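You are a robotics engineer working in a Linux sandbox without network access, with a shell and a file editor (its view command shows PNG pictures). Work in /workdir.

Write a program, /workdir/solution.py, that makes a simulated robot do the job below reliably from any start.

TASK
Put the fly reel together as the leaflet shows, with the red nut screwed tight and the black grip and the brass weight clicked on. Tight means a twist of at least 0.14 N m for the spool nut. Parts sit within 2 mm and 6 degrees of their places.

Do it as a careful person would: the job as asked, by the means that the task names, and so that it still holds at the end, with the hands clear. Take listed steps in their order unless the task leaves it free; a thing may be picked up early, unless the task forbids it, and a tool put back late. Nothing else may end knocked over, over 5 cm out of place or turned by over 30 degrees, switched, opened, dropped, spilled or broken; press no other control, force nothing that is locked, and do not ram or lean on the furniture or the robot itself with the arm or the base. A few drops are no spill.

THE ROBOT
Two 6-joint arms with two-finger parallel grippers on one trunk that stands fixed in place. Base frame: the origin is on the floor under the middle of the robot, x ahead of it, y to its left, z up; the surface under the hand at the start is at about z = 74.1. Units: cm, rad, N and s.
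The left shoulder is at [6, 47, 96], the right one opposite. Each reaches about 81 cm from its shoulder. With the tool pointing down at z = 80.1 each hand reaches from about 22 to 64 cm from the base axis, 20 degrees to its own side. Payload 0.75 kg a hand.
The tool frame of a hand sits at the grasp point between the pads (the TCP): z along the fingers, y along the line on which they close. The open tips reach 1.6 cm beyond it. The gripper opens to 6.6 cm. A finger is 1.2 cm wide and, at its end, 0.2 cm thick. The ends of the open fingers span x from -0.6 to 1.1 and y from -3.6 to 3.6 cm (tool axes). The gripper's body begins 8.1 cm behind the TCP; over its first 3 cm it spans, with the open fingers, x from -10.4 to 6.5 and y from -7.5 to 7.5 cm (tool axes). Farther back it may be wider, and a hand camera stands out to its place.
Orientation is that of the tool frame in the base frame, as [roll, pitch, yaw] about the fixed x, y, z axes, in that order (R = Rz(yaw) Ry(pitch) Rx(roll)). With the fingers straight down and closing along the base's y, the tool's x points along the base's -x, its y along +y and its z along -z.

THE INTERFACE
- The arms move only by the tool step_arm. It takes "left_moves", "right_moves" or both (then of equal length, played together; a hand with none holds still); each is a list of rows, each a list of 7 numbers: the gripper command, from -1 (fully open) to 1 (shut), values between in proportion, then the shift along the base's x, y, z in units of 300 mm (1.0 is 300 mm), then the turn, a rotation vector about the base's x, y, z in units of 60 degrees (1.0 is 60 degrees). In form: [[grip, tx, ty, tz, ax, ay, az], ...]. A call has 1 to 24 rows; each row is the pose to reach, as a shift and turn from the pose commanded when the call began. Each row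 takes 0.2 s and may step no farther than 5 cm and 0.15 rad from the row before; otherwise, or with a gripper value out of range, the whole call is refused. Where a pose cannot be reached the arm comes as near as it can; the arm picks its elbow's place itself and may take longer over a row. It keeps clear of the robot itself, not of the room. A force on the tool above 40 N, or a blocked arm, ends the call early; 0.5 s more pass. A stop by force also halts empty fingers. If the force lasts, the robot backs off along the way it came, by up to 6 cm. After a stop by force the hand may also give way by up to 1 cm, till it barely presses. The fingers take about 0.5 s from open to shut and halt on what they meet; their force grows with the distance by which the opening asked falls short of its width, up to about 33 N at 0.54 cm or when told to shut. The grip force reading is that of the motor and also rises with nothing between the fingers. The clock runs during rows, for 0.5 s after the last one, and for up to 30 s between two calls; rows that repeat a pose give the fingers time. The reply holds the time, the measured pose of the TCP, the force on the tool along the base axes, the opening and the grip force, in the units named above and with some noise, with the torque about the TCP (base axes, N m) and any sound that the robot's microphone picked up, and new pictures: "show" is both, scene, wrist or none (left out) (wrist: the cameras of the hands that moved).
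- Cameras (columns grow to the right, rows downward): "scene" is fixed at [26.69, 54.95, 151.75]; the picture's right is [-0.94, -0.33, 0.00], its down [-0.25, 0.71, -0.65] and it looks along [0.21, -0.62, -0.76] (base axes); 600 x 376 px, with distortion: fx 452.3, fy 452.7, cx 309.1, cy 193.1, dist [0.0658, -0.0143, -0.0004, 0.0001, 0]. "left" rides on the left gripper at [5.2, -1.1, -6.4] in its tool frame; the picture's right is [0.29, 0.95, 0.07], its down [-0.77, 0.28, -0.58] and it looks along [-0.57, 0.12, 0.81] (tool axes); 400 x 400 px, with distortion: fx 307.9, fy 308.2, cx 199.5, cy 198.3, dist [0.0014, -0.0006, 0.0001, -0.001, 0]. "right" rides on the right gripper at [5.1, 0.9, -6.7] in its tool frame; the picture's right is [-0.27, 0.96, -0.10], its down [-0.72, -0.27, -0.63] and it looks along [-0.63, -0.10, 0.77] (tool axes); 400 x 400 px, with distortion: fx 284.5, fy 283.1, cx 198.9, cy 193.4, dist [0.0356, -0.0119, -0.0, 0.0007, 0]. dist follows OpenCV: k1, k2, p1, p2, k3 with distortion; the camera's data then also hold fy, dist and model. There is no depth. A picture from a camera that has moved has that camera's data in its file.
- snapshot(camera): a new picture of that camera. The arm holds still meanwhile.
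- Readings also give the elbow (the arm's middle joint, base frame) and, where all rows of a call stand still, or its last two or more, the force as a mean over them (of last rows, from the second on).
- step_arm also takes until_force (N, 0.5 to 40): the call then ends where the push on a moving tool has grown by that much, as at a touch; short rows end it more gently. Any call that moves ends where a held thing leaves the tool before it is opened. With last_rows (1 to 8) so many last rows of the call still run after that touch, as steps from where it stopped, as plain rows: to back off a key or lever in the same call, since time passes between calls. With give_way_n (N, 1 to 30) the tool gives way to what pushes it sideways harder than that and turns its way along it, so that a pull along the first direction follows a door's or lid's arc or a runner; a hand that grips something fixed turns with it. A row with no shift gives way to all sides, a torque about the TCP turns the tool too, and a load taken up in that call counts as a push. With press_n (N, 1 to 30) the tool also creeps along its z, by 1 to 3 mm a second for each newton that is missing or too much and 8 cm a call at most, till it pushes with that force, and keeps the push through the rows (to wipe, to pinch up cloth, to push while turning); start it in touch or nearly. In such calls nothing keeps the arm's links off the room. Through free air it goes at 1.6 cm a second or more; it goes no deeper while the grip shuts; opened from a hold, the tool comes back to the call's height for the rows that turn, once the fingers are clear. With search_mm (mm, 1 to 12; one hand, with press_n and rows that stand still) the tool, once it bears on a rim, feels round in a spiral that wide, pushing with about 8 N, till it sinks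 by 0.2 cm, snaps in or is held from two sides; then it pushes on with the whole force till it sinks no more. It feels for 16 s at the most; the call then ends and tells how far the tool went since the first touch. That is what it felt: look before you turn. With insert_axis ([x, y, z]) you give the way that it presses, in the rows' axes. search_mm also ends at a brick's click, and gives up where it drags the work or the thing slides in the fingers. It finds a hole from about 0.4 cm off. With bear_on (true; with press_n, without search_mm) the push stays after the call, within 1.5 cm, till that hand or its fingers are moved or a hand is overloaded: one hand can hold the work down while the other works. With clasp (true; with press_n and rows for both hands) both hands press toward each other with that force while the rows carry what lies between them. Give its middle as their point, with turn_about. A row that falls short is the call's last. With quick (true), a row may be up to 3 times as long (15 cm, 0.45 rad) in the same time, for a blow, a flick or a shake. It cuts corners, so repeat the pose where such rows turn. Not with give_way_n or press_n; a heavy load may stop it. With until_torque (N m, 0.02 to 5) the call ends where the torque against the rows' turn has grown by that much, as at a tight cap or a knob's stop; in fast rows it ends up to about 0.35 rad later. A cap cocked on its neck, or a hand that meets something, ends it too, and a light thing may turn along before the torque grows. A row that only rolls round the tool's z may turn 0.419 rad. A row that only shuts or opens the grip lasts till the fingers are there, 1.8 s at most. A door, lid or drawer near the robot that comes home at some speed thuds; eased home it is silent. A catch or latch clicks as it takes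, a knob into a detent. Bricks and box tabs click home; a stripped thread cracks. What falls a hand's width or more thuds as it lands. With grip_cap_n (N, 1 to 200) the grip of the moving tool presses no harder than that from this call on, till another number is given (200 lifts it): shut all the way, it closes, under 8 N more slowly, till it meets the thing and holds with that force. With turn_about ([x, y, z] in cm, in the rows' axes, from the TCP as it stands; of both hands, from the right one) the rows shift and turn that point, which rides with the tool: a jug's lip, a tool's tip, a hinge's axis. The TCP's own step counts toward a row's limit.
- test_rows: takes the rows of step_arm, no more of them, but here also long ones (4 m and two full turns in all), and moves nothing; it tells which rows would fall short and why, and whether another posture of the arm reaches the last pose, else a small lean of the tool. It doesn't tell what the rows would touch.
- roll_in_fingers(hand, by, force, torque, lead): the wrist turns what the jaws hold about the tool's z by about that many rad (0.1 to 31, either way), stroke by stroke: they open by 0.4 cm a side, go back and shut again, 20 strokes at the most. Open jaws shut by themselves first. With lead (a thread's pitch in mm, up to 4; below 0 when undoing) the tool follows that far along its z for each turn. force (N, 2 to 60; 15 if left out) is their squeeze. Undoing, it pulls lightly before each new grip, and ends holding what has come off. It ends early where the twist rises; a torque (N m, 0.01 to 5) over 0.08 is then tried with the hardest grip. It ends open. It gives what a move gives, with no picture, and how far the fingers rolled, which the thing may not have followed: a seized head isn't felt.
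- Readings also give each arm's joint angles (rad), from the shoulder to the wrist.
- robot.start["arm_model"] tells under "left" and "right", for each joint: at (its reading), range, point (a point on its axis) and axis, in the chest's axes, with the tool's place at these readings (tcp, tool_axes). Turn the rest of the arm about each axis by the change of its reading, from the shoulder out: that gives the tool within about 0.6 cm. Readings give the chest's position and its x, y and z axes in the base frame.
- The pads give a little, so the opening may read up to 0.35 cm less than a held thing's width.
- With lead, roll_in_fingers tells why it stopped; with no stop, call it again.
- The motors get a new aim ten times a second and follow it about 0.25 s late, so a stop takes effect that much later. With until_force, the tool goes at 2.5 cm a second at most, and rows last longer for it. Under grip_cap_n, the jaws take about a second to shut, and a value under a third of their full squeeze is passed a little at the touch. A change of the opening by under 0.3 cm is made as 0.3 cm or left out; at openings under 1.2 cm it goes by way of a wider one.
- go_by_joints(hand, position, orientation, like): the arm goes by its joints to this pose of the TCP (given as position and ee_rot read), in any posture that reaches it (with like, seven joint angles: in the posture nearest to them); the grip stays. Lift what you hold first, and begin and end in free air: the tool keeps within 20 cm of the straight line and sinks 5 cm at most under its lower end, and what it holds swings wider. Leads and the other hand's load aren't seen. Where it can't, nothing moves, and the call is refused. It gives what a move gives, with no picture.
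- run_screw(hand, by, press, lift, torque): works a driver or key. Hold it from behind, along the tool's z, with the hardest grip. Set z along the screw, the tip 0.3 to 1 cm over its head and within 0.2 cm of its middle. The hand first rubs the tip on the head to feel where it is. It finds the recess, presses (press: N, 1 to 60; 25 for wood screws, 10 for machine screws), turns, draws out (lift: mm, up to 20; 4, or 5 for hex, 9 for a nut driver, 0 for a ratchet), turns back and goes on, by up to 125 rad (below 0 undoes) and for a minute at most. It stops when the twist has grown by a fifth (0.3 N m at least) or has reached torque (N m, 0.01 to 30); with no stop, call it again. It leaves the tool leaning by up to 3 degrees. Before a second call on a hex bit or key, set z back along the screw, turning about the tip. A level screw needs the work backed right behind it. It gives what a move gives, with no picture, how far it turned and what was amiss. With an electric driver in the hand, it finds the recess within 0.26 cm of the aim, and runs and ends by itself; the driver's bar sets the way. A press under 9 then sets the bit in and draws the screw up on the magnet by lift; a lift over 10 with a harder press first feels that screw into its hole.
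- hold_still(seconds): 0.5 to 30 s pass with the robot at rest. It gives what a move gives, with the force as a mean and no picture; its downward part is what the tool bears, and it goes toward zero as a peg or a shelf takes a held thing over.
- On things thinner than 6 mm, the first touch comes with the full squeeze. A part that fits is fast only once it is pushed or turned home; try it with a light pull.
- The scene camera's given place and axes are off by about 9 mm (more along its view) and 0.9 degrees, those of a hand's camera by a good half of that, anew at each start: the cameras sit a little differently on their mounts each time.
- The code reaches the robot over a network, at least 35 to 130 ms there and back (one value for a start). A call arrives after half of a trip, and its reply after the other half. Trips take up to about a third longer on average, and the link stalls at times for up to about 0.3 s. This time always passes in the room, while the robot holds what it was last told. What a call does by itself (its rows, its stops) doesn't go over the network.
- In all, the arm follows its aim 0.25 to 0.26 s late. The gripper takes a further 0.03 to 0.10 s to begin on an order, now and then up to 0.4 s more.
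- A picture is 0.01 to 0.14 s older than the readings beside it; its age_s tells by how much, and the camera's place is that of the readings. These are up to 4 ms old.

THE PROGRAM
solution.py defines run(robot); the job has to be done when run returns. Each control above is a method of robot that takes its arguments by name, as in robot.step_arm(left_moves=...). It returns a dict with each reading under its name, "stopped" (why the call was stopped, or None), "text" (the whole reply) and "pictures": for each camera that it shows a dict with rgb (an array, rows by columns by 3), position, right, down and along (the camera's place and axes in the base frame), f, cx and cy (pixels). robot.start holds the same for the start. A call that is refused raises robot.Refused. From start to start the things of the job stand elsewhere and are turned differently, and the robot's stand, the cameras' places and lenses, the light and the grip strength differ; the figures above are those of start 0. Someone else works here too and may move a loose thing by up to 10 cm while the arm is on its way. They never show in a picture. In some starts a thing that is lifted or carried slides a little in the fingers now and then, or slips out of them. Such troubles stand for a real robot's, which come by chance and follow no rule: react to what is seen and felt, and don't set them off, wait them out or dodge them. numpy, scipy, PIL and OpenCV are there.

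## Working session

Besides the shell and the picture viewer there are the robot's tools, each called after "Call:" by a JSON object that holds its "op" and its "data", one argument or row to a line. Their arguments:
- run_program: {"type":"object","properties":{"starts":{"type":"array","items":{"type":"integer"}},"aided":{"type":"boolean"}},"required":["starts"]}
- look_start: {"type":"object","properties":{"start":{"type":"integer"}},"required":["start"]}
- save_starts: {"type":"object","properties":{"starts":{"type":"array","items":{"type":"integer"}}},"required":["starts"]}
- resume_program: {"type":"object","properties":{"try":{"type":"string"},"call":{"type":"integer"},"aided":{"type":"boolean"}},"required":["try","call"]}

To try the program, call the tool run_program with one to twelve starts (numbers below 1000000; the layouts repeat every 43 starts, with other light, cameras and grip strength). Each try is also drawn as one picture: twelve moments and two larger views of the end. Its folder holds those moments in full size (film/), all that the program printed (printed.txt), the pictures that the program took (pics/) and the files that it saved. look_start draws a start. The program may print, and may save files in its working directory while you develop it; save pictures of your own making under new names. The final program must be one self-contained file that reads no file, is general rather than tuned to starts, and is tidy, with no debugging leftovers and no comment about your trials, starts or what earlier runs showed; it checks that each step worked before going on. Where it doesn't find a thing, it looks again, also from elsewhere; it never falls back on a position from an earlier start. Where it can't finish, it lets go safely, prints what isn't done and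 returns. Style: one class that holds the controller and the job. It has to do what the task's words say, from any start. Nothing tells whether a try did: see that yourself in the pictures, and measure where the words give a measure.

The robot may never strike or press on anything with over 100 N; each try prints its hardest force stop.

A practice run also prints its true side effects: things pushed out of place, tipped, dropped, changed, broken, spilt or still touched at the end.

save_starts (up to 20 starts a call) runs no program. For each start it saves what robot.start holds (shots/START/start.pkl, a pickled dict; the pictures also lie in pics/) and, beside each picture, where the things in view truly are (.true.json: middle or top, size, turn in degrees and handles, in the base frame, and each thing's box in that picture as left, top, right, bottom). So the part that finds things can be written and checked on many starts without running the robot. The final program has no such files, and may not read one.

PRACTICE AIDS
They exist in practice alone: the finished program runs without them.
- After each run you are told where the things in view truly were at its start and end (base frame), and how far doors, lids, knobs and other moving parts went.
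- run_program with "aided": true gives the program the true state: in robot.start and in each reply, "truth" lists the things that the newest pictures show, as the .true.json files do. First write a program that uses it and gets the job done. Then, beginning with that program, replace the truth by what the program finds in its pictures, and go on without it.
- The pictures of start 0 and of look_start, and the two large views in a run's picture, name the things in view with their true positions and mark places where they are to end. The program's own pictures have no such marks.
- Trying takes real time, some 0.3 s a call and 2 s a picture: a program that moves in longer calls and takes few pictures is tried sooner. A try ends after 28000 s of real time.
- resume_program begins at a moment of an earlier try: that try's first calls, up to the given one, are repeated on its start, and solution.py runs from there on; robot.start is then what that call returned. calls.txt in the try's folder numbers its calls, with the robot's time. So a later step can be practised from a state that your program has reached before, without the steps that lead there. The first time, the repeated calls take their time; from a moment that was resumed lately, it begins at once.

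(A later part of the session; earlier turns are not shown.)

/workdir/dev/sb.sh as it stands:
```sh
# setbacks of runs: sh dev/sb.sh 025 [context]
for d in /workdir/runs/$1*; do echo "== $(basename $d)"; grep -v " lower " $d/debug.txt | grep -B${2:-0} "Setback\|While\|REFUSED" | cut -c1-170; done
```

```bash
cd /workdir; sh dev/sb.sh 027 2
```

```text
== 027_start1
== 027_start17
== 027_start2
== 027_start3
== 027_start30
== 027_start32
471 grasp weight 1.31 29.70
473 inspect weight 0.47 0.47 [-0. -0. -0.] [ 0.05 -0.03  0.02] | TRUE weight [-0.57 -0.12 -0.59] tilt 0/16
Setback: the right hand has no place to look from.
488 track spool 0.87 [0.9  0.78] [-0.01  0.03 -0.06] | TRUE spool [-0.69 -0.16 -0.06] tilt 0/0 dyaw 0
Setback: the right hand has no place to look from.
492 track spool 0.87 [0.85 0.81] [0.02 0.   0.03] | TRUE spool [-0.68 -0.16 -0.03] tilt 0/0 dyaw 1
Setback: the right hand has no place to look from.
496 track spool 0.88 [0.83 0.84] [-0.04 -0.01  0.01] | TRUE spool [-0.71 -0.16 -0.02] tilt 0/0 dyaw 1
Setback: the right hand has no place to look from.
500 track spool 0.86 [0.88 0.81] [0.03 0.02 0.01] | TRUE spool [-0.68 -0.14 -0.01] tilt 0/0 dyaw 1
Setback: the right hand has no place to look from.
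505 track spool 0.84 [0.83 0.77] [-0.   -0.03 -0.03] | TRUE spool [-0.68 -0.17 -0.04] tilt 0/0 dyaw 1
Setback: the right hand has no place to look from.
== 027_start36
== 027_start38
304 grasp nut 2.59 23.00
306 inspect nut 0.47 0.47 [-0.01 -0.    0.01] [0.03 0.04 0.  ] | TRUE nut [-0.27  0.16 -0.05] tilt 0/0
Setback: no hand can bring the nut to its place.
--
406 grasp nut 2.59 22.90
408 inspect nut 0.45 0.45 [-0.09  0.   -0.05] [ 0.08 -0.02  0.02] | TRUE nut [-0.28  0.18 -0.1 ] tilt 0/0
Setback: no hand can bring the nut to its place.
--
504 grasp nut 2.59 23.30
506 inspect nut 0.63 0.64 [-0.06  0.   -0.03] [-0.09 -0.01  0.02] | TRUE nut [-0.24  0.17 -0.07] tilt 1/0
Setback: no hand can bring the nut to its place.
--
602 grasp nut 2.57 23.50
604 inspect nut 0.49 0.49 [-0.1   0.01 -0.03] [-0.03 -0.07  0.  ] | TRUE nut [-0.29  0.13 -0.02] tilt 0/0
Setback: no hand can bring the nut to its place.
--
700 grasp nut 2.57 23.20
702 inspect nut 0.67 0.67 [-0.1  -0.   -0.06] [-0.19  0.01  0.04] | TRUE nut [-0.28  0.13 -0.07] tilt 1/0
Setback: no hand can bring the nut to its place.
--
797 grasp nut 2.62 23.10
799 inspect nut 0.70 0.70 [-0.19  0.01 -0.03] [ 0.34  0.03 -0.08] | TRUE nut [-0.42  0.12 -0.15] tilt 179/1
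Setback: no hand can bring the nut to its place.
```

```bash
cd /workdir && ls && wc -l src/*.py && cat mk.sh && cat src/00_head.py src/05_shapes.py src/10_geometry.py
```

```text
dev
mk.sh
mkres.sh
old
pics
runs
shots
solution.py
src
start0
v
   25 src/00_head.py
   82 src/05_shapes.py
  204 src/10_geometry.py
  304 src/20_vision.py
  174 src/30_motion.py
  310 src/40_seeing.py
  321 src/50_handling.py
  149 src/60_job.py
 1569 total
cat src/*.py "$@" dev/log.py > solution.py; python -c "import solution"
"""Puts a fly reel together with two arms, guided by the cameras on their hands (cm, rad, N)."""

import itertools

import cv2
import numpy as np
from numpy.linalg import inv, norm
from scipy.optimize import least_squares
from scipy.spatial.transform import Rotation

HANDS = ("left", "right")
DROOP = np.array([0, -1.4, 6.3, 0, 0, 0]) / 1000            # steady lag of each joint
FRICTION = np.array([2.8, 7.5, 8, 3.6, 4.5, 3.4]) / 1000    # lag against the way it last moved
STIFFNESS = np.array([43, 265, 227, 10.4, 37, 10.4]) * 100  # N cm per rad
WIDE = 6.6    # full opening of the jaws
SLOPE = 0.47  # lean of the leaflet
TIPS = 1.67   # the fingertips along the tool's z
SEEN = 0.36   # the least agreement of an outline with a picture that counts as seeing a thing
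TIGHT = 0.215  # N m read at the wrist: the twist asked for, and the wrist's own friction on top
HOME = 0.3    # how far above its seat a part that is home may seem to be
TRUNK_FRONT, TRUNK_TOP = 16.5, 84.5
ERROR_SIZES = np.r_[0.022, 0.014, 0.016, 0.045, 0.025, 0.04,  # joint zeros; then sag, base tilt, camera shift and turn
                    [0.007] * 6, [0.01] * 2, [0.04] * 3, [0.008] * 3]


# ---------------------------------------------------------------- the things, each from its foot

def lathed(*profile, bore, marks=(), through=True, **more):
    """A round part from its (radius, height) profile and the circles that show on its ends."""
    (foot, _), (head, height) = profile[0], profile[-1]
    rings = [(0, 0, radius, 0) for radius in (foot, bore, *marks)]
    rings += [(0, 0, radius, height) for radius in ((head, bore, *marks) if through else (head,))]
    solid = [(0, 0, 0, min(low[0], high[0]), low[1], high[1]) for low, high in zip(profile, profile[1:])]
    return dict(rings=rings, flanks=[(0, 0, *profile)], solid=solid, radius=max(profile)[0], height=height,
                bore=bore, through=through, **more)


def discs(circle, radius, z, hours):
    return [(circle * np.cos(hour * np.pi / 6), circle * np.sin(hour * np.pi / 6), radius, z) for hour in hours]


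def rectangle(x, y, z):
    corners = [(x[0], y[0], z), (x[1], y[0], z), (x[1], y[1], z), (x[0], y[1], z)]
    return list(zip(corners, corners[1:] + corners[:1]))


# Edges: rings (x, y, radius, z), flanks (x, y, profile) and lines. Bodies: solid tubes
# (x, y, inner radius, outer radius, foot, top) and boxes (corner, corner). The fingers take
# a part at the height `hold`, where they read `width`.
SHAPES = {
    "frame": dict(
        rings=discs(3.7, 0.585, 0.4, range(12)) + [(0, 0, 5.3, 2), (0, 0, 5.08, 2), (0, 0, 5.3, 0.2)],
        flanks=[(0, 0, (0.39, 1), (0.39, 4.85)), (0, 0, (0.27, 5.1), (0.27, 5.7))],
        lines=rectangle((-3.15, 3.15), (6.56, 6.79), 1.79) + rectangle((-0.85, 0.85), (5.3, 6.5), 1.62)[1::2],
        solid=[(0, 0, 5.08, 5.3, 0.2, 2), (0, 0, 0, 5.3, 0.2, 0.4), (0, 0, 0, 0.385, 0, 5), (0, 0, 0, 0.265, 5, 5.8)],
        boxes=[((-3.15, 5.3, 0), (3.15, 6.8, 1.8))], radius=5.3, height=5.8, hold=3.9, width=0.72),
    "spool": dict(
        rings=discs(3.1, 0.53, 2.4, (1, 2, 3, 4, 5, 7, 8, 9, 10, 11)) + [
            (0, 0, 4.7, 2.4), (0, 0, 4.7, 0.1), (0, 0, 1.6, 3.55), (0, 0, 0.5, 3.55),
            (3.6, 0, 0.72, 2.4), (-3.6, 0, 0.73, 2.4)],
        flanks=[(3.6, 0, (0.29, 2.4), (0.29, 4.2)), (-3.6, 0, (0.24, 2.4), (0.24, 3.15)),
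                (0, 0, (1.6, 2.4), (1.6, 3.55))],
        solid=[(0, 0, 0, 4.7, 2.15, 2.4), (0, 0, 0, 4.7, 0.1, 0.35), (0, 0, 0, 4.1, 0.1, 2.4),
               (0, 0, 0, 1.6, 2.4, 3.55), (3.6, 0, 0, 0.29, 2.4, 4.3), (-3.6, 0, 0, 0.24, 2.4, 3.2)],
        radius=4.7, height=4.2, hold=3.0, width=2.98),
    "washer": lathed((2.3, 0), (2.3, 0.4), bore=0.42, hold=0.15, width=4.35),
    "gear": lathed((1.82, 0), (1.82, 0.5), bore=0.5, hold=0.18, width=3.5, toothed=True),
    "nut": lathed((1.31, 0), (1.31, 1.23), (1.06, 1.38), bore=0.3, through=False, hold=0.85, width=2.55),
    "bearing": lathed((0.895, 0), (0.895, 1.2), bore=0.5, marks=(0.6, 0.74), hold=0.65, width=1.63),
    "weight": lathed((0.68, 0), (0.66, 1.2), bore=0.26, through=False, hold=0.7, width=1.25),
    "grip": lathed((0.74, 0), (0.74, 1.86), (0.9, 2.31), (0.84, 2.65), bore=0.3, through=False, hold=1.95, width=1.62),
    "rest": dict(lines=rectangle((-9.5, 9.5), (-3, 3), 0.6), radius=3, height=1.5,
                 boxes=[((-9.5, -3, 0), (9.5, 3, 0.6)), ((-9.5, -0.9, 0), (9.5, 0.9, 1.5))]),
    "mat": dict(lines=rectangle((-13, 13), (-27, 27), 0), boxes=[((-99, -99, -9), (99, 99, 0))]),
    "trunk": dict(boxes=[((-30, -60, 0), (TRUNK_FRONT, 60, TRUNK_TOP))]),
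}
TRUNK_GUARD = dict(boxes=[((-30, -60, 0), (17.9, 60, 85.3))])  # where the robot won't let its hands go

# The parts in the leaflet's order, each with its peg: what bears the peg, the peg's x there,
# the height of its tip, and that of the part's foot when it is home.
PEGS = {"washer": ("frame", 0, 5.8, 0.4), "gear": ("frame", 0, 5.8, 0.8), "bearing": ("frame", 0, 5.8, 1.3),
        "spool": ("frame", 0, 5.8, 1.35), "nut": ("spool", 0, 4.5, 3.65), "grip": ("spool", 3.6, 4.3, 2.45),
        "weight": ("spool", -3.6, 3.2, 2.45)}
# How far above its home a part is when it has slid down its peg as far as the fingers take it without force.
SLID = {"washer": 0.25, "gear": 0.25, "bearing": 3.8, "spool": 0.15, "nut": 0.6, "grip": 0.4, "weight": 0.15}
CLICK_ON = ("grip", "weight")
PUSH_FITS = ("bearing", *CLICK_ON)

# Bounds on a part's colour, as log(red / green) and log(green / blue).
GREY, BRASS = ((-0.22, -0.25), (0.25, 0.3)), ((-0.1, 0.25), (0.5, 3))
TINTS = {"frame": ((-3, -0.1), (-0.15, 1)), "spool": ((-0.2, -0.2), (0.45, 0.5)), "washer": ((0, 0.1), (0.65, 1.2)),
         "gear": ((-0.1, -0.1), (0.5, 3)), "nut": ((0.55, -1), (4, 2)), "bearing": GREY, "weight": BRASS, "grip": GREY}

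# The hand in the tool's axes; a finger's y counts outward from its pad.
FINGER_EDGES = [((-0.09, 0.02, 1.67), (0.58, 0.02, 1.67)), ((-0.28, 0.04, 1.48), (-1.9, 0.5, -3)),
                ((0.8, 0.25, 1.56), (1.32, 1.38, -1))]
FINGER_FACETS = [((0.08, 0.26, -0.2), (-0.95, 0.54, -3)), ((0.13, 0.26, -0.2), (0.32, 0.61, -2)),
                 ((0.68, 0.39, 1), (1.18, 0.89, -2))]
FINGER_CORNERS = [(-0.3, -0.06, 1.76), (0.86, -0.06, 1.76), (0.86, 0.3, 1.76), (1.45, 1.5, -1), (1.45, -0.06, -1),
                  (-2.5, 0.4, -4.3), (2.7, 0, -4), (2.7, 2.8, -4), (-2, 2.8, -4)]
FINGER_BALLS = [(0, 0.1, 1.5, 0.2), (0.57, 0.1, 1.5, 0.2), (-0.15, 0.27, 0.9, 0.35), (0.6, 0.27, 0.9, 0.35),
                (-0.35, 0.45, 0, 0.52), (0.65, 0.45, 0, 0.52), (-0.55, 0.7, -1.2, 0.75), (0.7, 0.7, -1.2, 0.75),
                (-0.9, 1.1, -3, 1.15), (1.1, 1.1, -3, 1.15), (-1.2, 1.3, -5.3, 1.6), (1.9, 1.3, -5.3, 1.6)]
HAND_BALLS = [(0, -5.8, -9.3, 2.1), (0, 5.8, -9.3, 2.1), (0, -2, -11, 3.8), (0, 2, -11, 3.8), (0, 0, -16, 3.5),
              (0, 0, -21, 4.5), (-9.3, 0, -12.3, 3), (-5.5, 0, -12.5, 2.5)]


# ---------------------------------------------------------------- poses and arm kinematics

def spin(vector):
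    return Rotation.from_rotvec(np.asarray(vector, float)).as_matrix()


def spin_of(matrix):
    return Rotation.from_matrix(matrix).as_rotvec()


def about(axis, angle):
    """Rotation matrices about a coordinate axis, for one angle or an array of them."""
    angle = np.asarray(angle, float)
    i, j = (axis + 1) % 3, (axis + 2) % 3
    out = np.zeros(angle.shape + (3, 3))
    out[..., axis, axis] = 1
    out[..., i, i] = out[..., j, j] = np.cos(angle)
    out[..., j, i] = np.sin(angle)
    out[..., i, j] = -np.sin(angle)
    return out


def pose(turn, place=(0, 0, 0)):
    turn, place = np.asarray(turn, float), np.asarray(place, float)
    out = np.zeros(np.broadcast_shapes(turn.shape[:-2], place.shape[:-1]) + (4, 4))
    out[..., :3, :3], out[..., :3, 3], out[..., 3, 3] = turn, place, 1
    return out


def shift(x=0.0, y=0.0, z=0.0):
    return pose(np.eye(3), (x, y, z))


def nudge(six):
    return pose(cv2.Rodrigues(np.array(six[3:], float))[0], six[:3])


def carry(at, points):
    return np.asarray(points, float) @ np.swapaxes(at[..., :3, :3], -1, -2) + at[..., None, :3, 3]


def point(at, x=0.0, y=0.0, z=0.0):
    return (at @ np.array([x, y, z, 1.0]))[..., :3]


def wrap(angle):
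    return (angle + np.pi) % (2 * np.pi) - np.pi


def heading(vector):
    return np.arctan2(vector[..., 1], vector[..., 0])


def hand_turn(yaw, lean):
    """The tool's axes with level jaws; a positive lean puts the fingers ahead and the camera low."""
    return about(2, yaw) @ about(1, np.pi - np.asarray(lean, float))


def grid(*axes):
    return np.stack(np.meshgrid(*axes, indexing="ij"), -1).reshape(-1, len(axes)).astype(float)


def spread(reach, step):
    return np.linspace(-reach, reach, 2 * int(np.ceil(reach / step)) + 1)


def best_of(scored):
    return max(scored, key=lambda entry: entry[0], default=(-np.inf, None))


def middle(shape, place):
    return point(place, z=shape.get("height", 0) / 2)


def half_height(shape, upright):
    """How high a resting part's middle lies, given the vertical share of its axis."""
    return shape["height"] / 2 if abs(upright) > 0.7 else shape["width"] / 2


def underside(shape, place):
    return middle(shape, place) - (0, 0, half_height(shape, place[2, 2]))


def lying(place):
    return abs(place[2, 2]) < 0.7


def turned(place, turn, centre):
    """A pose after a rotation about a point in the room."""
    return pose(turn, centre) @ shift(*-centre) @ place


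def aligned(place, axis, towards, centre):
    """A pose after the small rotation about a point that brings an axis into another direction."""
    return turned(place, spin(np.cross(axis, towards)), centre)


def beyond(value, limit):
    return np.maximum(value - limit, 0)


def read_arm(start, hand):
    """Shoulder and link sizes from the robot's own description of the arm."""
    model = start["arm_model"][hand]
    joints = np.array(model["point"])
    upper = joints[3] - joints[1]
    ahead = np.cross(model["axis"][1], (0, 0, 1))
    return {"shoulder": joints[1] + start["chest position"], "upper": norm(upper),
            "crook": np.arctan2(upper @ ahead, upper[2]) - model["at"][1],
            "fore": norm(joints[5] - joints[3]), "hand": norm(model["tcp"] - joints[5]),
            "range": np.array(model["range"])[[0, 1, 3, 4, 5, 6]]}


def tool_pose(arm, q):
    q = np.moveaxis(np.asarray(q, float), -1, 0)
    waist = about(2, q[0])
    fore = waist @ about(1, q[1] + q[2])
    tool = fore @ about(2, q[3]) @ about(1, q[4]) @ about(2, q[5])
    upper = waist @ about(1, q[1] + arm["crook"])
    reach = arm["upper"] * upper[..., 2] + arm["fore"] * fore[..., 2] + arm["hand"] * tool[..., 2]
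    return pose(tool, arm["shoulder"] + reach)


def joint_angles(arm, tool):
    """Joint angles for tool poses, with the elbow up and the wrist bent down; NaN beyond reach."""
    wrist = tool[..., :3, 3] - arm["hand"] * tool[..., :3, 2] - arm["shoulder"]
    upper, fore, span = arm["upper"], arm["fore"], norm(wrist, axis=-1)
    with np.errstate(invalid="ignore"):
        elbow = np.arccos((span ** 2 - upper ** 2 - fore ** 2) / (2 * upper * fore))
    rise = np.arctan2(fore * np.sin(elbow), upper + fore * np.cos(elbow))
    q = [heading(wrist), np.arccos(wrist[..., 2] / span) - rise - arm["crook"], elbow + arm["crook"]]
    rest = np.swapaxes(about(2, q[0]) @ about(1, q[1] + q[2]), -1, -2) @ tool[..., :3, :3]
    q += [heading(rest[..., 2]), np.arccos(np.clip(rest[..., 2, 2], -1, 1)),
          np.arctan2(rest[..., 2, 1], -rest[..., 2, 0])]
    return np.stack(q, -1)


def leeway(arm, q):
    """How far the joints are from their ends, from a stretched elbow and from a straight wrist."""
    low = np.maximum(arm["range"][:, 0], (-9, -9, arm["crook"] + 0.3, -9, 0.2, -9))
    room = np.minimum(q - low, arm["range"][:, 1] - q) - (0.1, 0.03, 0, 0.1, 0, 0.08)
    return np.nan_to_num(room.min(-1), nan=-1.0)


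def levers(arm, q):
    """The share of the hand's weight that each joint bears, on a scale of about one."""
    q = np.moveaxis(np.asarray(q, float), -1, 0)
    slope = q[1] + q[2]
    ahead = np.sin(slope) * np.cos(q[4]) + np.cos(slope) * np.cos(q[3]) * np.sin(q[4])
    elbow = arm["fore"] * np.sin(slope) + 0.5 * arm["hand"] * ahead
    shoulder = elbow + arm["upper"] * np.sin(q[1] + arm["crook"])
    roll = -np.sin(slope) * np.sin(q[3]) * np.sin(q[4])
    bend = np.cos(slope) * np.sin(q[4]) + np.sin(slope) * np.cos(q[3]) * np.cos(q[4])
    return np.stack([0 * roll, shoulder / 50, elbow / 30, roll, bend, 0 * roll], -1)


def misreading(arm, q, errors):
    """True minus read joint angles: zero errors, a give under the arm's weight and a tilt of its base."""
    tilt = nudge((*arm["shoulder"], *errors[12:14], 0)) @ shift(*-arm["shoulder"])
    return wrap(joint_angles(arm, tilt @ tool_pose(arm, q + errors[:6] + errors[6:12] * levers(arm, q))) - q)


def trailing(arm, q, way):
    """Read minus commanded joint angles after a move that ended in the given directions."""
    load = levers(arm, q)[..., 1:2] * (0, 1, 0, 0, 0, 0)
    return DROOP + 0.0267 * load - way * (FRICTION + 0.0138 * load)


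def yielding(arm, q):
    """How far each joint's aim has to lie beyond it for each newton that the tool pushes down."""
    sink = tool_pose(arm, q)[2, 3] - tool_pose(arm, q + 1e-4 * np.eye(6))[:, 2, 3]
    return sink / 1e-4 / STIFFNESS


def read_tool(reply, hand):
    return pose(Rotation.from_euler("xyz", reply[hand + "_ee_rot"]).as_matrix(), reply[hand + "_position"])


def between(start, end, count):
    """Evenly spaced poses after the start, up to and with the end."""
    share = np.arange(1, count + 1)[:, None] / count
    turn = spin(share * spin_of(end[:3, :3] @ start[:3, :3].T)) @ start[:3, :3]
    return pose(turn, start[:3, 3] + share * (end - start)[:3, 3])


def steps_for(start, end, stride, swing=0.11):
    return int(max(norm((end - start)[:3, 3]) / stride, norm(spin_of(end[:3, :3] @ start[:3, :3].T)) / swing)) + 1


def distance_to(shape, points):
    """Signed distance of points, given in a thing's own axes, from its body."""
    gaps = [np.maximum(low - points, points - high) for low, high in np.array(shape.get("boxes", ()))]
    for x, y, inner, outer, foot, top in shape.get("solid", ()):
        polar = np.stack([norm(points[..., :2] - (x, y), axis=-1), points[..., 2]], -1)
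        gaps.append(np.maximum((inner or -outer, foot) - polar, polar - (outer, top)))
    return np.min([norm(np.maximum(gap, 0), axis=-1) + np.minimum(gap.max(-1), 0) for gap in gaps], axis=0)


PINCH = shift(0.28, 0, 1.3)  # where the fingertips hold a part, in the tool's axes
PARKED = {"left": pose(hand_turn(0, 0), (38, 40, 102)), "right": pose(hand_turn(0, 0), (38, -40, 102))}
CELL = 0.125
AREA = np.dstack(np.meshgrid(np.arange(14, 74, CELL), np.arange(-54, 50, CELL)))
```

```bash
cd /workdir && cat src/20_vision.py src/30_motion.py
```

```text
# ---------------------------------------------------------------- outlines in pictures

def project(view, points):
    """Pixels of points given in the camera's axes."""
    depth = np.maximum(points[..., 2], 0.3)
    x, y = np.clip(points[..., 0] / depth, -1.3, 1.3), np.clip(points[..., 1] / depth, -1.3, 1.3)
    k1, k2, p1, p2, k3 = view["dist"]
    r = x * x + y * y
    gain = 1 + r * (k1 + r * (k2 + r * k3))
    return np.stack([view["f"] * (x * gain + 2 * p1 * x * y + p2 * (r + 2 * x * x)) + view["cx"],
                     view["fy"] * (y * gain + p1 * (r + 2 * y * y) + 2 * p2 * x * y) + view["cy"]], -1)


def sight_lines(view, pixels):
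    lens = np.array([[view["f"], 0, view["cx"]], [0, view["fy"], view["cy"]], [0, 0, 1.0]])
    flat = cv2.undistortPoints(np.asarray(pixels, float).reshape(-1, 1, 2), lens, np.array(view["dist"], float))
    return np.c_[flat[:, 0], np.ones(len(flat))]


def at_pixels(image, pixels):
    return image[tuple((pixels[..., 1 - i] + 0.5).astype(int).clip(0, image.shape[i] - 1) for i in (0, 1))]


def edge_field(image, blur, floor):
    """Edge direction as a doubled angle, with a strength that levels off at one and is low for soft shading."""
    fine, coarse = (cv2.GaussianBlur(image, (0, 0), size * blur) for size in (1, 2.5))
    slope, shading = (cv2.Sobel(smooth, -1, 1, 0) + 1j * cv2.Sobel(smooth, -1, 0, 1) for smooth in (fine, coarse))
    field = (slope ** 2).sum(2) + 1e-6
    sharp = ((slope - shading) * slope.conj()).real.sum(2).clip(0) / np.abs(field) ** 0.5 * 20 / (coarse.mean(2) + 60)
    return (field / np.abs(field) * sharp ** 2 / (sharp ** 2 + floor ** 2)).astype(np.complex64)


def prepared(rgb):
    """What the work on edges needs of a picture."""
    image = cv2.GaussianBlur(rgb.astype(np.float32), (0, 0), 0.6)
    grain = np.median(norm(np.diff(image, axis=0), axis=2)) + 0.1
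    return dict(image=image, field=edge_field(image, 1.2, 1.3), grain=grain)


def suited(views, shape, place):
    """For a toothed part, the views made so coarse that its rim shows as a smooth one."""
    def coarse(view):
        size = np.rint(np.multiply(view["clear"].shape[::-1], min(norm(point(view["camera"] - place)) / 34, 1)))
        scale, size = size[0] / view["clear"].shape[1], tuple(size.astype(int).tolist())
        rgb, clear = (cv2.resize(view[key].astype(np.float32), size, interpolation=cv2.INTER_AREA)
                      for key in ("rgb", "clear"))
        view = dict(view, **prepared(rgb), clear=clear > 0.99, f=view["f"] * scale, fy=view["fy"] * scale,
                    cx=(view["cx"] + 0.5) * scale - 0.5, cy=(view["cy"] + 0.5) * scale - 0.5)
        return dict(view, field=view["field"] * view["clear"])

    return [coarse(view) for view in views] if shape.get("toothed") else views


def blocked(points, eye, tubes):
    """Whether the line from each point to the eye passes through one of the tubes."""
    out = np.zeros(len(points), bool)
    way = eye - points
    climb = np.where(np.abs(way[:, 2]) < 1e-6, 1e-6, way[:, 2])
    for x, y, inner, outer, foot, top in tubes:
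        ends = np.sort([(foot + 0.02 - points[:, 2]) / climb, (top - 0.02 - points[:, 2]) / climb], axis=0)
        first, last = np.clip(ends, 0, 1)
        start = points[:, :2] - (x, y)
        closest = -(start * way[:, :2]).sum(1) / ((way[:, :2] ** 2).sum(1) + 1e-9)
        near, *far = (norm(start + way[:, :2] * t[:, None], axis=1)
                      for t in (np.clip(closest, first, last), first, last))
        out |= (last > first) & (near < outer - 0.01) & (np.maximum(*far) > inner + 0.01)
    return out


def outline(shape, eye, step):
    """Points and tangents of the edges that show from the eye, all in the part's own axes."""
    points, tangents, lines = [], [], list(shape.get("lines", ()))

    def ring(x, y, radius, z, slopes=None):
        axes = about(2, np.linspace(0, 2 * np.pi, max(10, int(2 * np.pi * radius / step)), endpoint=False))
        if slopes:
            ahead = axes[..., 0] @ (eye - (x, y, z)) - radius
            below, above = (rise * ahead - run * (eye[2] - z) for run, rise in slopes)
            axes = axes[below * above < 0]
        points.append((x, y, z) + radius * axes[..., 0])
        tangents.append(axes[..., 1])

    for x, y, radius, z in shape.get("rings", ()):
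        ring(x, y, radius, z)
    for x, y, *profile in shape.get("flanks", ()):
        away, slopes = eye[:2] - (x, y), np.diff(profile, axis=0).tolist()
        for i, (run, rise) in enumerate(slopes):
            radius, z = profile[i]
            if i:
                ring(x, y, radius, z, slopes[i - 1:i + 1])
            grazing = (radius + run / rise * (eye[2] - z)) / (norm(away) + 1e-6)
            for angle in heading(away) + np.arccos([grazing] * 2) * (-1, 1) if abs(grazing) < 1 else ():
                lines.append([(x + r * np.cos(angle), y + r * np.sin(angle), z) for r, z in profile[i:i + 2]])
    for start, end in np.array(lines, float):
        count = int(norm(np.cross(end - start, eye - start)) / norm(eye - start) / step) + 1
        points.append(start + np.outer(np.arange(count) + 0.5, end - start) / count)
        tangents.append(np.tile((end - start) / norm(end - start), (count, 1)))
    points, tangents = np.vstack(points), np.vstack(tangents)
    shown = ~blocked(points, eye, shape.get("solid", ()))
    return points[shown], tangents[shown]


def trace(view, shape, place, spacing=2.5):
    """The outline of a thing in a view: its points in the room, pixels, normals, and the share in sight."""
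    eye, seen = point(view["camera"]), inv(view["camera"]) @ place
    own, tangents = outline(shape, point(inv(seen)), spacing * norm(point(seen)) / view["f"])
    points, pixels = carry(place, own), project(view, carry(seen, own))
    along = project(view, carry(seen, own + 0.01 * tangents)) - pixels
    normals = along[:, ::-1] * (1, -1) / (norm(along, axis=1)[:, None] + 1e-9)
    clear = at_pixels(view["clear"], pixels)
    for other, spot in view["around"]:
        if other is not shape and clear.any() and norm(point(spot - place)) < 20:
            clear &= ~blocked(carry(inv(spot), points), point(inv(spot), *eye), other["solid"])
    return points[clear], pixels[clear], normals[clear], clear.sum() / max(len(clear), 1)


def agreement(view, pixels, normals):
    """How well the picture's edges run along an outline, from 0 for not at all to 1."""
    return (at_pixels(view["field"], pixels) @ (normals @ (1, -1j)) ** 2).real / (len(normals) + 2)


def nearest_edges(view, pixels, normals, reach):
    """For each pixel the best colour edge across it, and how distinct that is, from 0 to 1."""
    steps = np.arange(-reach - 3.5, reach + 3.51, 0.5)
    spots = (pixels[:, None] + normals[:, None] * steps[:, None]).astype(np.float32)
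    along = (normals[:, None, ::-1] * (1, -1)).astype(np.float32)
    colours = sum(cv2.remap(view["image"], spots + side * along, None, cv2.INTER_CUBIC,
                            borderMode=cv2.BORDER_REPLICATE) for side in (-1, 0, 1)) / 3
    slope = (norm(colours[:, 7:-5] - colours[:, 5:-7], axis=2) - norm(colours[:, 12:] - colours[:, :-12], axis=2) / 7).clip(0)
    before, peak, after = slope[:, :-2], slope[:, 1:-1], slope[:, 2:]
    distinct = (peak >= np.maximum(before, after)) * peak ** 2 / (peak ** 2 + (2.3 * view["grain"]) ** 2)
    merit = distinct * peak ** 0.4 / (1 + (steps[7:-7] / reach) ** 2)
    best = (np.arange(len(pixels)), merit.argmax(1))
    bend = np.minimum(before[best] - 2 * peak[best] + after[best], -1e-6)
    offset = steps[7:-7][best[1]] + 0.25 * (before[best] - after[best]) / bend
    return pixels + normals * offset[:, None], distinct[best]


def refine(shape, place, views, doubt, axes=np.eye(3), reaches=(5, 3, 2, 1.5)):
    """Fit a pose to the edges in the views; doubt is its spread along and about the given axes."""
    moved, prior = np.zeros(6), np.diag(1 / np.square(doubt))
    pivot = pose(axes, middle(shape, place))
    for reach in reaches:
        matches, trust = [], []
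        for view in views:
            points, pixels, normals, _ = trace(view, shape, pivot @ nudge(moved) @ inv(pivot) @ place)
            if len(points):
                edges, distinct = nearest_edges(view, pixels, normals, reach)
                matches.append((view, carry(inv(pivot @ nudge(moved)), points), edges, normals))
                trust += list(0.3 * distinct ** 2)
        for _ in range(4 if matches else 0):
            trials = pivot @ np.array([nudge(moved + step) for step in 1e-4 * np.eye(7, 6)])
            misses = np.hstack([((project(view, carry(inv(view["camera"]) @ trials, points)) - edges) * normals).sum(-1)
                                for view, points, edges, normals in matches])
            slopes = (misses[:6] - misses[6]) / 1e-4
            weighted = trust * slopes / (1 + (misses[6] / (0.35 * reach)) ** 2)
            moved -= np.linalg.solve(weighted @ slopes.T + prior, weighted @ misses[6] + prior @ moved)
    return pivot @ nudge(moved) @ inv(pivot) @ place


def slide(shape, place, views, offsets=np.zeros((1, 3))):
    """The best agreement of a thing's outline with the views over some shifts, and the pose that has it."""
    total, shares = np.zeros(len(offsets)), 0.02
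    for view in views:
        points, pixels, normals, share = trace(view, shape, place)
        few = slice(None, None, len(points) // max(160, 30000 // len(offsets)) + 1)
        moves = project(view, carry(inv(view["camera"]), points[few] + 0.01 * np.eye(3)[:, None])) - pixels[few]
        total += share * agreement(view, pixels[few] + np.tensordot(100 * offsets, moves, 1), normals[few])
        shares += share
    return total.max() / shares, shift(*offsets[total.argmax()]) @ place


def match(shape, place, views, reach, depth, tilt=0.02, turn=False):
    """Seek a thing up to `reach` aside and `depth` higher or lower, if asked in any turn; gives agreement and pose."""
    views = suited(views, shape, place)
    rays = [point(view["camera"]) - middle(shape, place) for view in views]
    step, ray = 0.006 * norm(rays, axis=1).min(), np.mean(rays, axis=0)
    offsets = grid(spread(reach, step), spread(reach, step), spread(depth, 0.4)) @ [(1, 0, 0), (0, 1, 0), ray / ray[2]]
    doubt = (0.5, 0.5, depth + 0.008, tilt, tilt, 0.2)
    twins = 2 if lying(place) else 12 if turn and "through" not in shape else 0
    yaws = np.arange(0, 2 * np.pi / twins, 0.131) if twins else [0]
    rough = [slide(shape, start, views, offsets) for start in turned(place, about(2, yaws), middle(shape, place))]
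    rough.sort(key=lambda fit: -fit[0])
    place = best_of(slide(shape, refine(shape, start, views, doubt), views) for _, start in rough[:2])[1]
    if lying(place):
        alike = [refine(shape, turned(place, about(2, np.pi), middle(shape, place)), views, doubt)]
    else:
        alike = [place @ pose(about(2, 2 * np.pi * i / twins)) for i in range(1, twins)]
    place = max([place, *alike], key=lambda twin: evidence(shape, twin, views))
    return slide(shape, refine(shape, place, views, doubt, reaches=(3, 2, 1.5)), views)


def evidence(shape, place, views):
    """How much more of a thing's outline the views show than chance would."""
    traces = [(view, *trace(view, shape, place)[1:]) for view in views]
    return sum(share * (agreement(view, pixels, normals) - 0.2) for view, pixels, normals, share in traces)


def tint(place, radius, views):
    """The colour along a circle, as log(red / green) and log(green / blue)."""
    circle = carry(place, about(2, np.arange(12) * np.pi / 6) @ (radius, 0, 0))
    pixels = [at_pixels(view["image"], project(view, carry(inv(view["camera"]), circle))) for view in views]
    return np.median(-np.diff(np.log(np.vstack(pixels) + 8), axis=1), axis=0)


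def off_colour(name, place, views):
    colour = tint(place @ shift(z=0.55 * SHAPES[name]["height"]), 0.5 * SHAPES[name]["radius"], views)
    return norm(colour - np.clip(colour, *TINTS[name]))


def attitudes(shape, foot):
    """The poses in which a part can rest on a point, each with its rarity: upright, on its head, on its side."""
    tall = shape["height"] > 2 * shape["radius"]
    poses = [(0.1 * tall, shift(*foot))]
    if not shape.get("through", True):
        poses.append((0.3, shift(*foot) @ pose(about(0, np.pi), (0, 0, shape["height"]))))
    if shape["radius"] < 1.5:
        profile = shape["flanks"][0][2:]
        (thin, _), (thick, at) = profile[0], max(profile)
        axis = about(1, np.pi / 2 - (thick - thin) / max(at, 1))
        poses.append((0.1 - 0.1 * tall, shift(*foot) @ pose(axis, (-shape["height"] / 2, 0, thin))))
    return poses


def print_marks(views):
    """Points in the room for small marks that two views both show."""
    finder, found, points = cv2.SIFT_create(500), [], [np.zeros((0, 3))]
    for view in views:
        marks, looks = finder.detectAndCompute(np.ascontiguousarray(view["rgb"][..., 1]), view["clear"].astype(np.uint8))
        if len(marks) > 5:
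            rays = sight_lines(view, [mark.pt for mark in marks]) @ view["camera"][:3, :3].T
            found.append((point(view["camera"]), rays / norm(rays, axis=1)[:, None], looks))
    for (eye, rays, looks), (other_eye, other_rays, other_looks) in itertools.combinations(found, 2):
        pairs = [(one.queryIdx, one.trainIdx) for one, two in cv2.BFMatcher().knnMatch(looks, other_looks, k=2)
                 if one.distance < 0.7 * two.distance]
        if pairs:
            ray, other = (side[list(index)] for side, index in zip((rays, other_rays), zip(*pairs)))
            across = np.cross(ray, other)
            sine = norm(across, axis=1) + 1e-9
            length = (np.cross(other_eye - eye, other) * across).sum(1) / sine ** 2
            good = (sine > 0.12) & (length > 5) & (np.abs(across @ (other_eye - eye)) < 0.4 * sine)
            points.append((eye + length[:, None] * ray)[good])
    return np.vstack(points)


def top_view(views, z):
    """Colours and edges of the level plane at a height, and where it shows, as maps of the cells of AREA."""
    spots = np.dstack([AREA, np.full(AREA.shape[:2], z)]).astype(np.float32)
    colours, field, total = 0.02, 0, 1e-4
    for view in views:
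        eye, local = point(view["camera"]), carry(inv(view["camera"]), spots).astype(np.float32)
        pixels = project(view, local).astype(np.float32)
        shown = at_pixels(view["clear"], pixels) & (local[..., 2] > 5)
        shown &= AREA[..., 0] + (eye[0] - AREA[..., 0]) * (TRUNK_TOP - z) / (eye[2] - z) > TRUNK_FRONT
        weight = cv2.erode(shown.astype(np.float32), np.ones((7, 7))) * ((eye[2] - z) / norm(local, axis=-1)) ** 4
        image = cv2.remap(view["image"], pixels, None, cv2.INTER_LINEAR)
        colours += weight[..., None] * image
        field += weight * edge_field(image, 1.0, 1.8)
        total += weight
    return colours / total[..., None], field / (total + 0.03), total > 0.01


def echo(field, points, tangents, blur):
    """For each cell of a map, how well its edges run along a flat outline that is set down there."""
    cells = np.rint(points[:, :2] / CELL).astype(int)
    size = np.abs(cells).max()
    stamp = np.zeros((2 * size + 1,) * 2, complex)
    np.add.at(stamp, tuple(cells.T[::-1] + size), -(tangents[:, 0] + 1j * tangents[:, 1]) ** 2 / len(cells))
    total = sum(cv2.filter2D(part(field).astype(np.float32), -1, part(stamp).astype(np.float32),
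                             borderType=cv2.BORDER_CONSTANT) for part in (np.real, np.imag))
    return cv2.GaussianBlur(total, (0, 0), blur / CELL)


def peaks(scores, count):
    """The highest local maxima of a map, as (score, x and y)."""
    tops = scores >= cv2.dilate(scores, np.ones((17, 17)))
    return [(scores[tops][i], AREA[tops][i]) for i in np.argsort(-scores[tops])[:count]]



def greenest(views, z):
    """Where the green frame stands on a level, by its colour alone."""
    red, green, blue = np.moveaxis(top_view(views, z + 0.8)[0], -1, 0)
    share = np.clip((green - np.maximum(red, (red + blue) / 2)) / (green + 10) - 0.15, 0, 0.15) * (blue > 0.8 * red)
    return shift(*peaks(cv2.GaussianBlur(share, (0, 0), 3 / CELL), 1)[0][1], z)


def likeness(name, colours, field, shown):
    """For each cell of a top view, how much it looks like the middle of a part."""
    radius, circle = SHAPES[name]["radius"], about(2, np.arange(100) * np.pi / 50)
    colour = -np.diff(np.log(cv2.GaussianBlur(colours, (0, 0), 0.35 * radius / CELL) + 8), axis=2)
    scores = echo(field, radius * circle[..., 0], circle[..., 1], 0.12)
    if name == "grip":
        dark = cv2.morphologyEx(np.log(colours.mean(2) + 8), cv2.MORPH_BLACKHAT, np.ones((25, 25)))
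        dark = cv2.morphologyEx(dark.clip(0, 1), cv2.MORPH_TOPHAT, np.ones((25, 25)))
        dark *= cv2.erode(shown.astype(np.uint8), np.ones((9, 9)), borderValue=0)
        scores = 0.5 * scores + cv2.GaussianBlur(dark, (0, 0), 0.5 / CELL)
    return scores - norm(colour - np.clip(colour, *TINTS[name]), axis=2)


def pins_told_apart(place, views):
    """The spool's pose with the yellower pin, the brass one, on its -x side."""
    return max(place, place @ pose(about(2, np.pi)), key=lambda twin: tint(twin @ shift(-3.6, 0, 2.4), 0.5, views)[1])

class ReelJob:
    """The controller of both arms, what it knows of the table, and the steps of the job.

    A step that goes wrong raises RuntimeError and is then tried afresh.
    """

    def __init__(self, robot):
        self.robot, self.reply = robot, robot.start
        self.arm, self.errors, self.mount, self.aim = {}, {}, {}, {}
        for hand in HANDS:
            picture = robot.start["pictures"][hand]
            camera = pose(np.transpose([picture[axis] for axis in ("right", "down", "along")]), picture["position"])
            self.arm[hand], self.errors[hand] = read_arm(robot.start, hand), 0 * ERROR_SIZES
            self.mount[hand] = inv(read_tool(robot.start, hand)) @ camera
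        self.jaws = dict.fromkeys(HANDS, WIDE)
        self.level = 74.4                  # height of the mat, until it is measured
        self.shapes = dict(SHAPES)
        self.places = {"trunk": shift()}   # poses of the things that are not in a hand
        self.held = {}                     # hand: name of a part and its pose in the tool's axes
        self.built = []                    # the parts that are on their pegs
        self.mistaken = []                 # name and spot, where a close look did not show that part
        self.snapped = False               # whether the part in work was heard to click on
        self.sightings, self.misfit = [], 0.0
        self.setbacks, self.dice = 0, np.random.default_rng(0)

    # ------------------------------------------------------------ moving

    def read(self, hand):
        return joint_angles(self.arm[hand], read_tool(self.reply, hand))

    def joints(self, hand):
        read = self.read(hand)
        return read + misreading(self.arm[hand], read, self.errors[hand])

    def tool(self, hand):
        return tool_pose(self.arm[hand], self.joints(hand))

    def settle(self, hand):
        """Command the pose that the arm stands at, so that the rows' origin is known."""
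        read = self.read(hand)
        aim = self.aim[hand] = tool_pose(self.arm[hand], read - trailing(self.arm[hand], read, 0))
        try:
            self.reply = self.robot.go_by_joints(
                hand=hand, position=aim[:3, 3].tolist(), like=list(self.reply[hand + "_joint angles"]),
                orientation=Rotation.from_matrix(aim[:3, :3]).as_euler("xyz").tolist())
        except self.robot.Refused:
            self.aim[hand] = read_tool(self.reply, hand)

    def send(self, hand, aims, show="none"):
        """Play commanded poses as rows of step_arm."""
        poses = [self.aim[hand]]
        for aim in aims:
            poses += list(between(poses[-1], aim, steps_for(poses[-1], aim, 4.5, 0.145)))
        for first in range(1, len(poses), 21):
            origin, batch = poses[first - 1], poses[first:first + 21]
            rows = [[1 - 2 * self.jaws[hand] / WIDE, *(aim - origin)[:3, 3] / 30,
                     *spin_of(aim[:3, :3] @ origin[:3, :3].T) * 3 / np.pi] for aim in batch]
            self.reply = self.robot.step_arm(**{hand + "_moves": np.array(rows).tolist()},
                                             show=show if first + 21 >= len(poses) else "none")
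            self.snapped |= "snap" in self.reply["text"]
            self.aim[hand] = batch[-1]
            if self.reply["stopped"] or "short by" in self.reply["text"]:
                why = self.reply["stopped"] or "it fell short"
                self.settle(hand)
                raise RuntimeError(f"the {hand} arm stopped ({why})")

    def follow(self, hand, path, push=0.0, rest=0, show="none"):
        """Go through true joint angles, allowing for friction, and bear down with a force if asked."""
        arm, errors, path = self.arm[hand], self.errors[hand], np.array(path)
        if not np.isfinite(path).all():
            raise RuntimeError(f"the {hand} arm does not reach that far")
        read = path - misreading(arm, path - misreading(arm, path, errors), errors)
        way = np.clip(np.diff(np.vstack([self.read(hand), read]), axis=0) / 0.002, -1, 1)
        if push:
            way[:, 1:3] = 1, 0
        aims = list(tool_pose(arm, read - trailing(arm, read, way) + push * yielding(arm, read[-1])))
        self.send(hand, aims + aims[-1:] * (rest + (show != "none")), show)

    def line(self, hand, goal, stride=0.7, **how):
        start = self.tool(hand)
        self.follow(hand, joint_angles(self.arm[hand], between(start, goal, steps_for(start, goal, stride))), **how)

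    def set_jaws(self, hand, opening, show="none"):
        self.jaws[hand] = min(opening, WIDE)
        self.send(hand, [self.aim[hand]] * 2, show)
        return self.reply[hand + "_grip_width"]

    def gaps(self, points, but=()):
        """How far points are from the nearest thing; until the leaflet is found, all that lies far ahead counts."""
        gaps = [distance_to(self.shapes[name], carry(inv(place), points))
                for name, place in self.places.items() if name not in but]
        if "leaflet" not in self.places:
            front, rise = max(self.places.get("frame", shift())[0, 3] + 7, 46), points[..., 2] - self.level
            gaps.append(np.maximum((front - points[..., 0]) * np.cos(SLOPE) + rise * np.sin(SLOPE), rise - 27))
        return np.min(gaps, axis=0)

    def room(self, hand, tools, opening=WIDE, but=()):
        """For each tool pose, the gaps around the balls that stand for the hand and for what it holds."""
        finger = np.array(FINGER_BALLS) + (0, opening / 2, 0, 0)
        balls = [*finger, *finger * (1, -1, 1, 1), *HAND_BALLS, (*point(self.mount[hand], z=-2), 2.2)]
        if hand in self.held:
            name, grasp = self.held[hand]
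            radius = SHAPES[name]["radius"]
            rim = about(2, np.arange(8) * np.pi / 4) @ (0.75 * radius, 0, 0.2 * radius)
            balls += [(*spot, 0.4 * radius) for spot in carry(grasp, rim) if name not in but]
        balls = np.array(balls)
        q = joint_angles(self.arm[hand], tools)
        read = tool_pose(self.arm[hand], q - misreading(self.arm[hand], q, self.errors[hand]))
        guard = distance_to(TRUNK_GUARD, carry(read, balls[:, :3]))
        return np.fmin(self.gaps(carry(tools, balls[:, :3]), but), guard) - balls[:, 3]

    def travel(self, hand, goal, show="none"):
        """Swing to a pose by the joints, drawing the arm in as far as the things in between require."""
        other = HANDS[hand == "left"]
        if goal is not PARKED[hand] and norm((self.tool(other) - PARKED[other])[:3, 3]) > 8:
            self.travel(other, PARKED[other])
        arm = self.arm[hand]
        ends = np.array([self.joints(hand), joint_angles(arm, goal)])
        if not np.isfinite(ends).all():
            raise RuntimeError(f"the {hand} arm does not reach that far")
        inward = (joint_angles(arm, PARKED[hand]) - ends) * (0, 1, 1, 1, 1, 0)
        ways = []
        for shares in itertools.product((0, 0.12, 0.3, 0.6, 1), repeat=2):
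            stops = np.array([ends[0], *ends + inward * np.c_[list(shares)], ends[1]])
            tools = tool_pose(arm, stops)
            counts = [max(steps_for(tools[i], tools[i + 1], 3), int(np.abs(stops[i + 1] - stops[i]).max() / 0.12))
                      for i in range(3)]
            path = np.vstack([np.linspace(stops[i], stops[i + 1], counts[i] + 1)[1:]
                              for i in range(3) if i == 1 or shares[i // 2]])
            gap = self.room(hand, tool_pose(arm, path), self.reply[hand + "_grip_width"]).min()
            ways.append((len(path) - 60 * min(gap, 2), path))
        self.follow(hand, min(ways, key=lambda way: way[0])[1], show=show)

    def lower(self, hand, goal, stride):
        """Go straight down to a pose in steps; gives how far above it something holds the tool up, or zero."""
        height = (self.tool(hand) - goal)[2, 3]
        for step in np.linspace(height, 0, int(abs(height) / stride) + 2)[1:]:
            self.line(hand, shift(z=step) @ goal, 0.6 * stride)
            height = (self.tool(hand) - goal)[2, 3]
            DEBUG('lower', step, (self.tool(hand) - shift(z=step) @ goal)[:3, 3], self.reply[hand + "_contact_force"])
            if height > step + (0.25 if self.reply[hand + "_contact_force"][2] > 5.5 else 0.4):
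                return height
        return 0.0

    def circle(self, hand, middle, radius, sink=0.0, twist=0.0, push=0.0):
        """Wiggle the tool about a pose, in rounds that widen and close again."""
        steps = np.arange(1, 21)
        sizes = np.minimum(np.minimum(steps / 5, (20 - steps) / 4), 1)
        offsets = np.c_[radius * sizes * np.cos(steps), radius * sizes * np.sin(steps), -sink * steps / 20]
        tools = turned(middle, about(2, twist * sizes * np.sin(1.7 * steps)), point(middle @ PINCH))
        self.follow(hand, joint_angles(self.arm[hand], pose(np.eye(3), offsets) @ tools), push)

    def press(self, hand, name, goal, most):
        """Push a part down towards a tool pose, harder whenever it stalls, until it clicks on or sits firmly."""
        force, stalled = 7.0, False
        for _ in range(40):
            x, y, height = point(self.tool(hand) - goal)
            if height < 0.15 and name not in CLICK_ON:
                most = min(most, force + 4 * (force < 20))
            if force > most or height < -0.7 or self.snapped:
                break
            aim = shift(-0.7 * x, -0.7 * y, height) @ goal
            if stalled and name not in CLICK_ON and height > 0.3:
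                self.circle(hand, aim, 0.25, twist=0.08, push=force)
            else:
                self.line(hand, aim, push=force, rest=1)
            DEBUG('press', force, (self.tool(hand) - goal)[:3, 3], self.reply[hand + "_contact_force"])
            stalled = height - (self.tool(hand) - goal)[2, 3] < 0.2
            force += 4 * stalled

    def reaches(self, spot):
        """How far a point is from each shoulder, seen from above."""
        return np.array([norm((spot - self.arm[hand]["shoulder"])[..., :2], axis=-1) for hand in HANDS])
```

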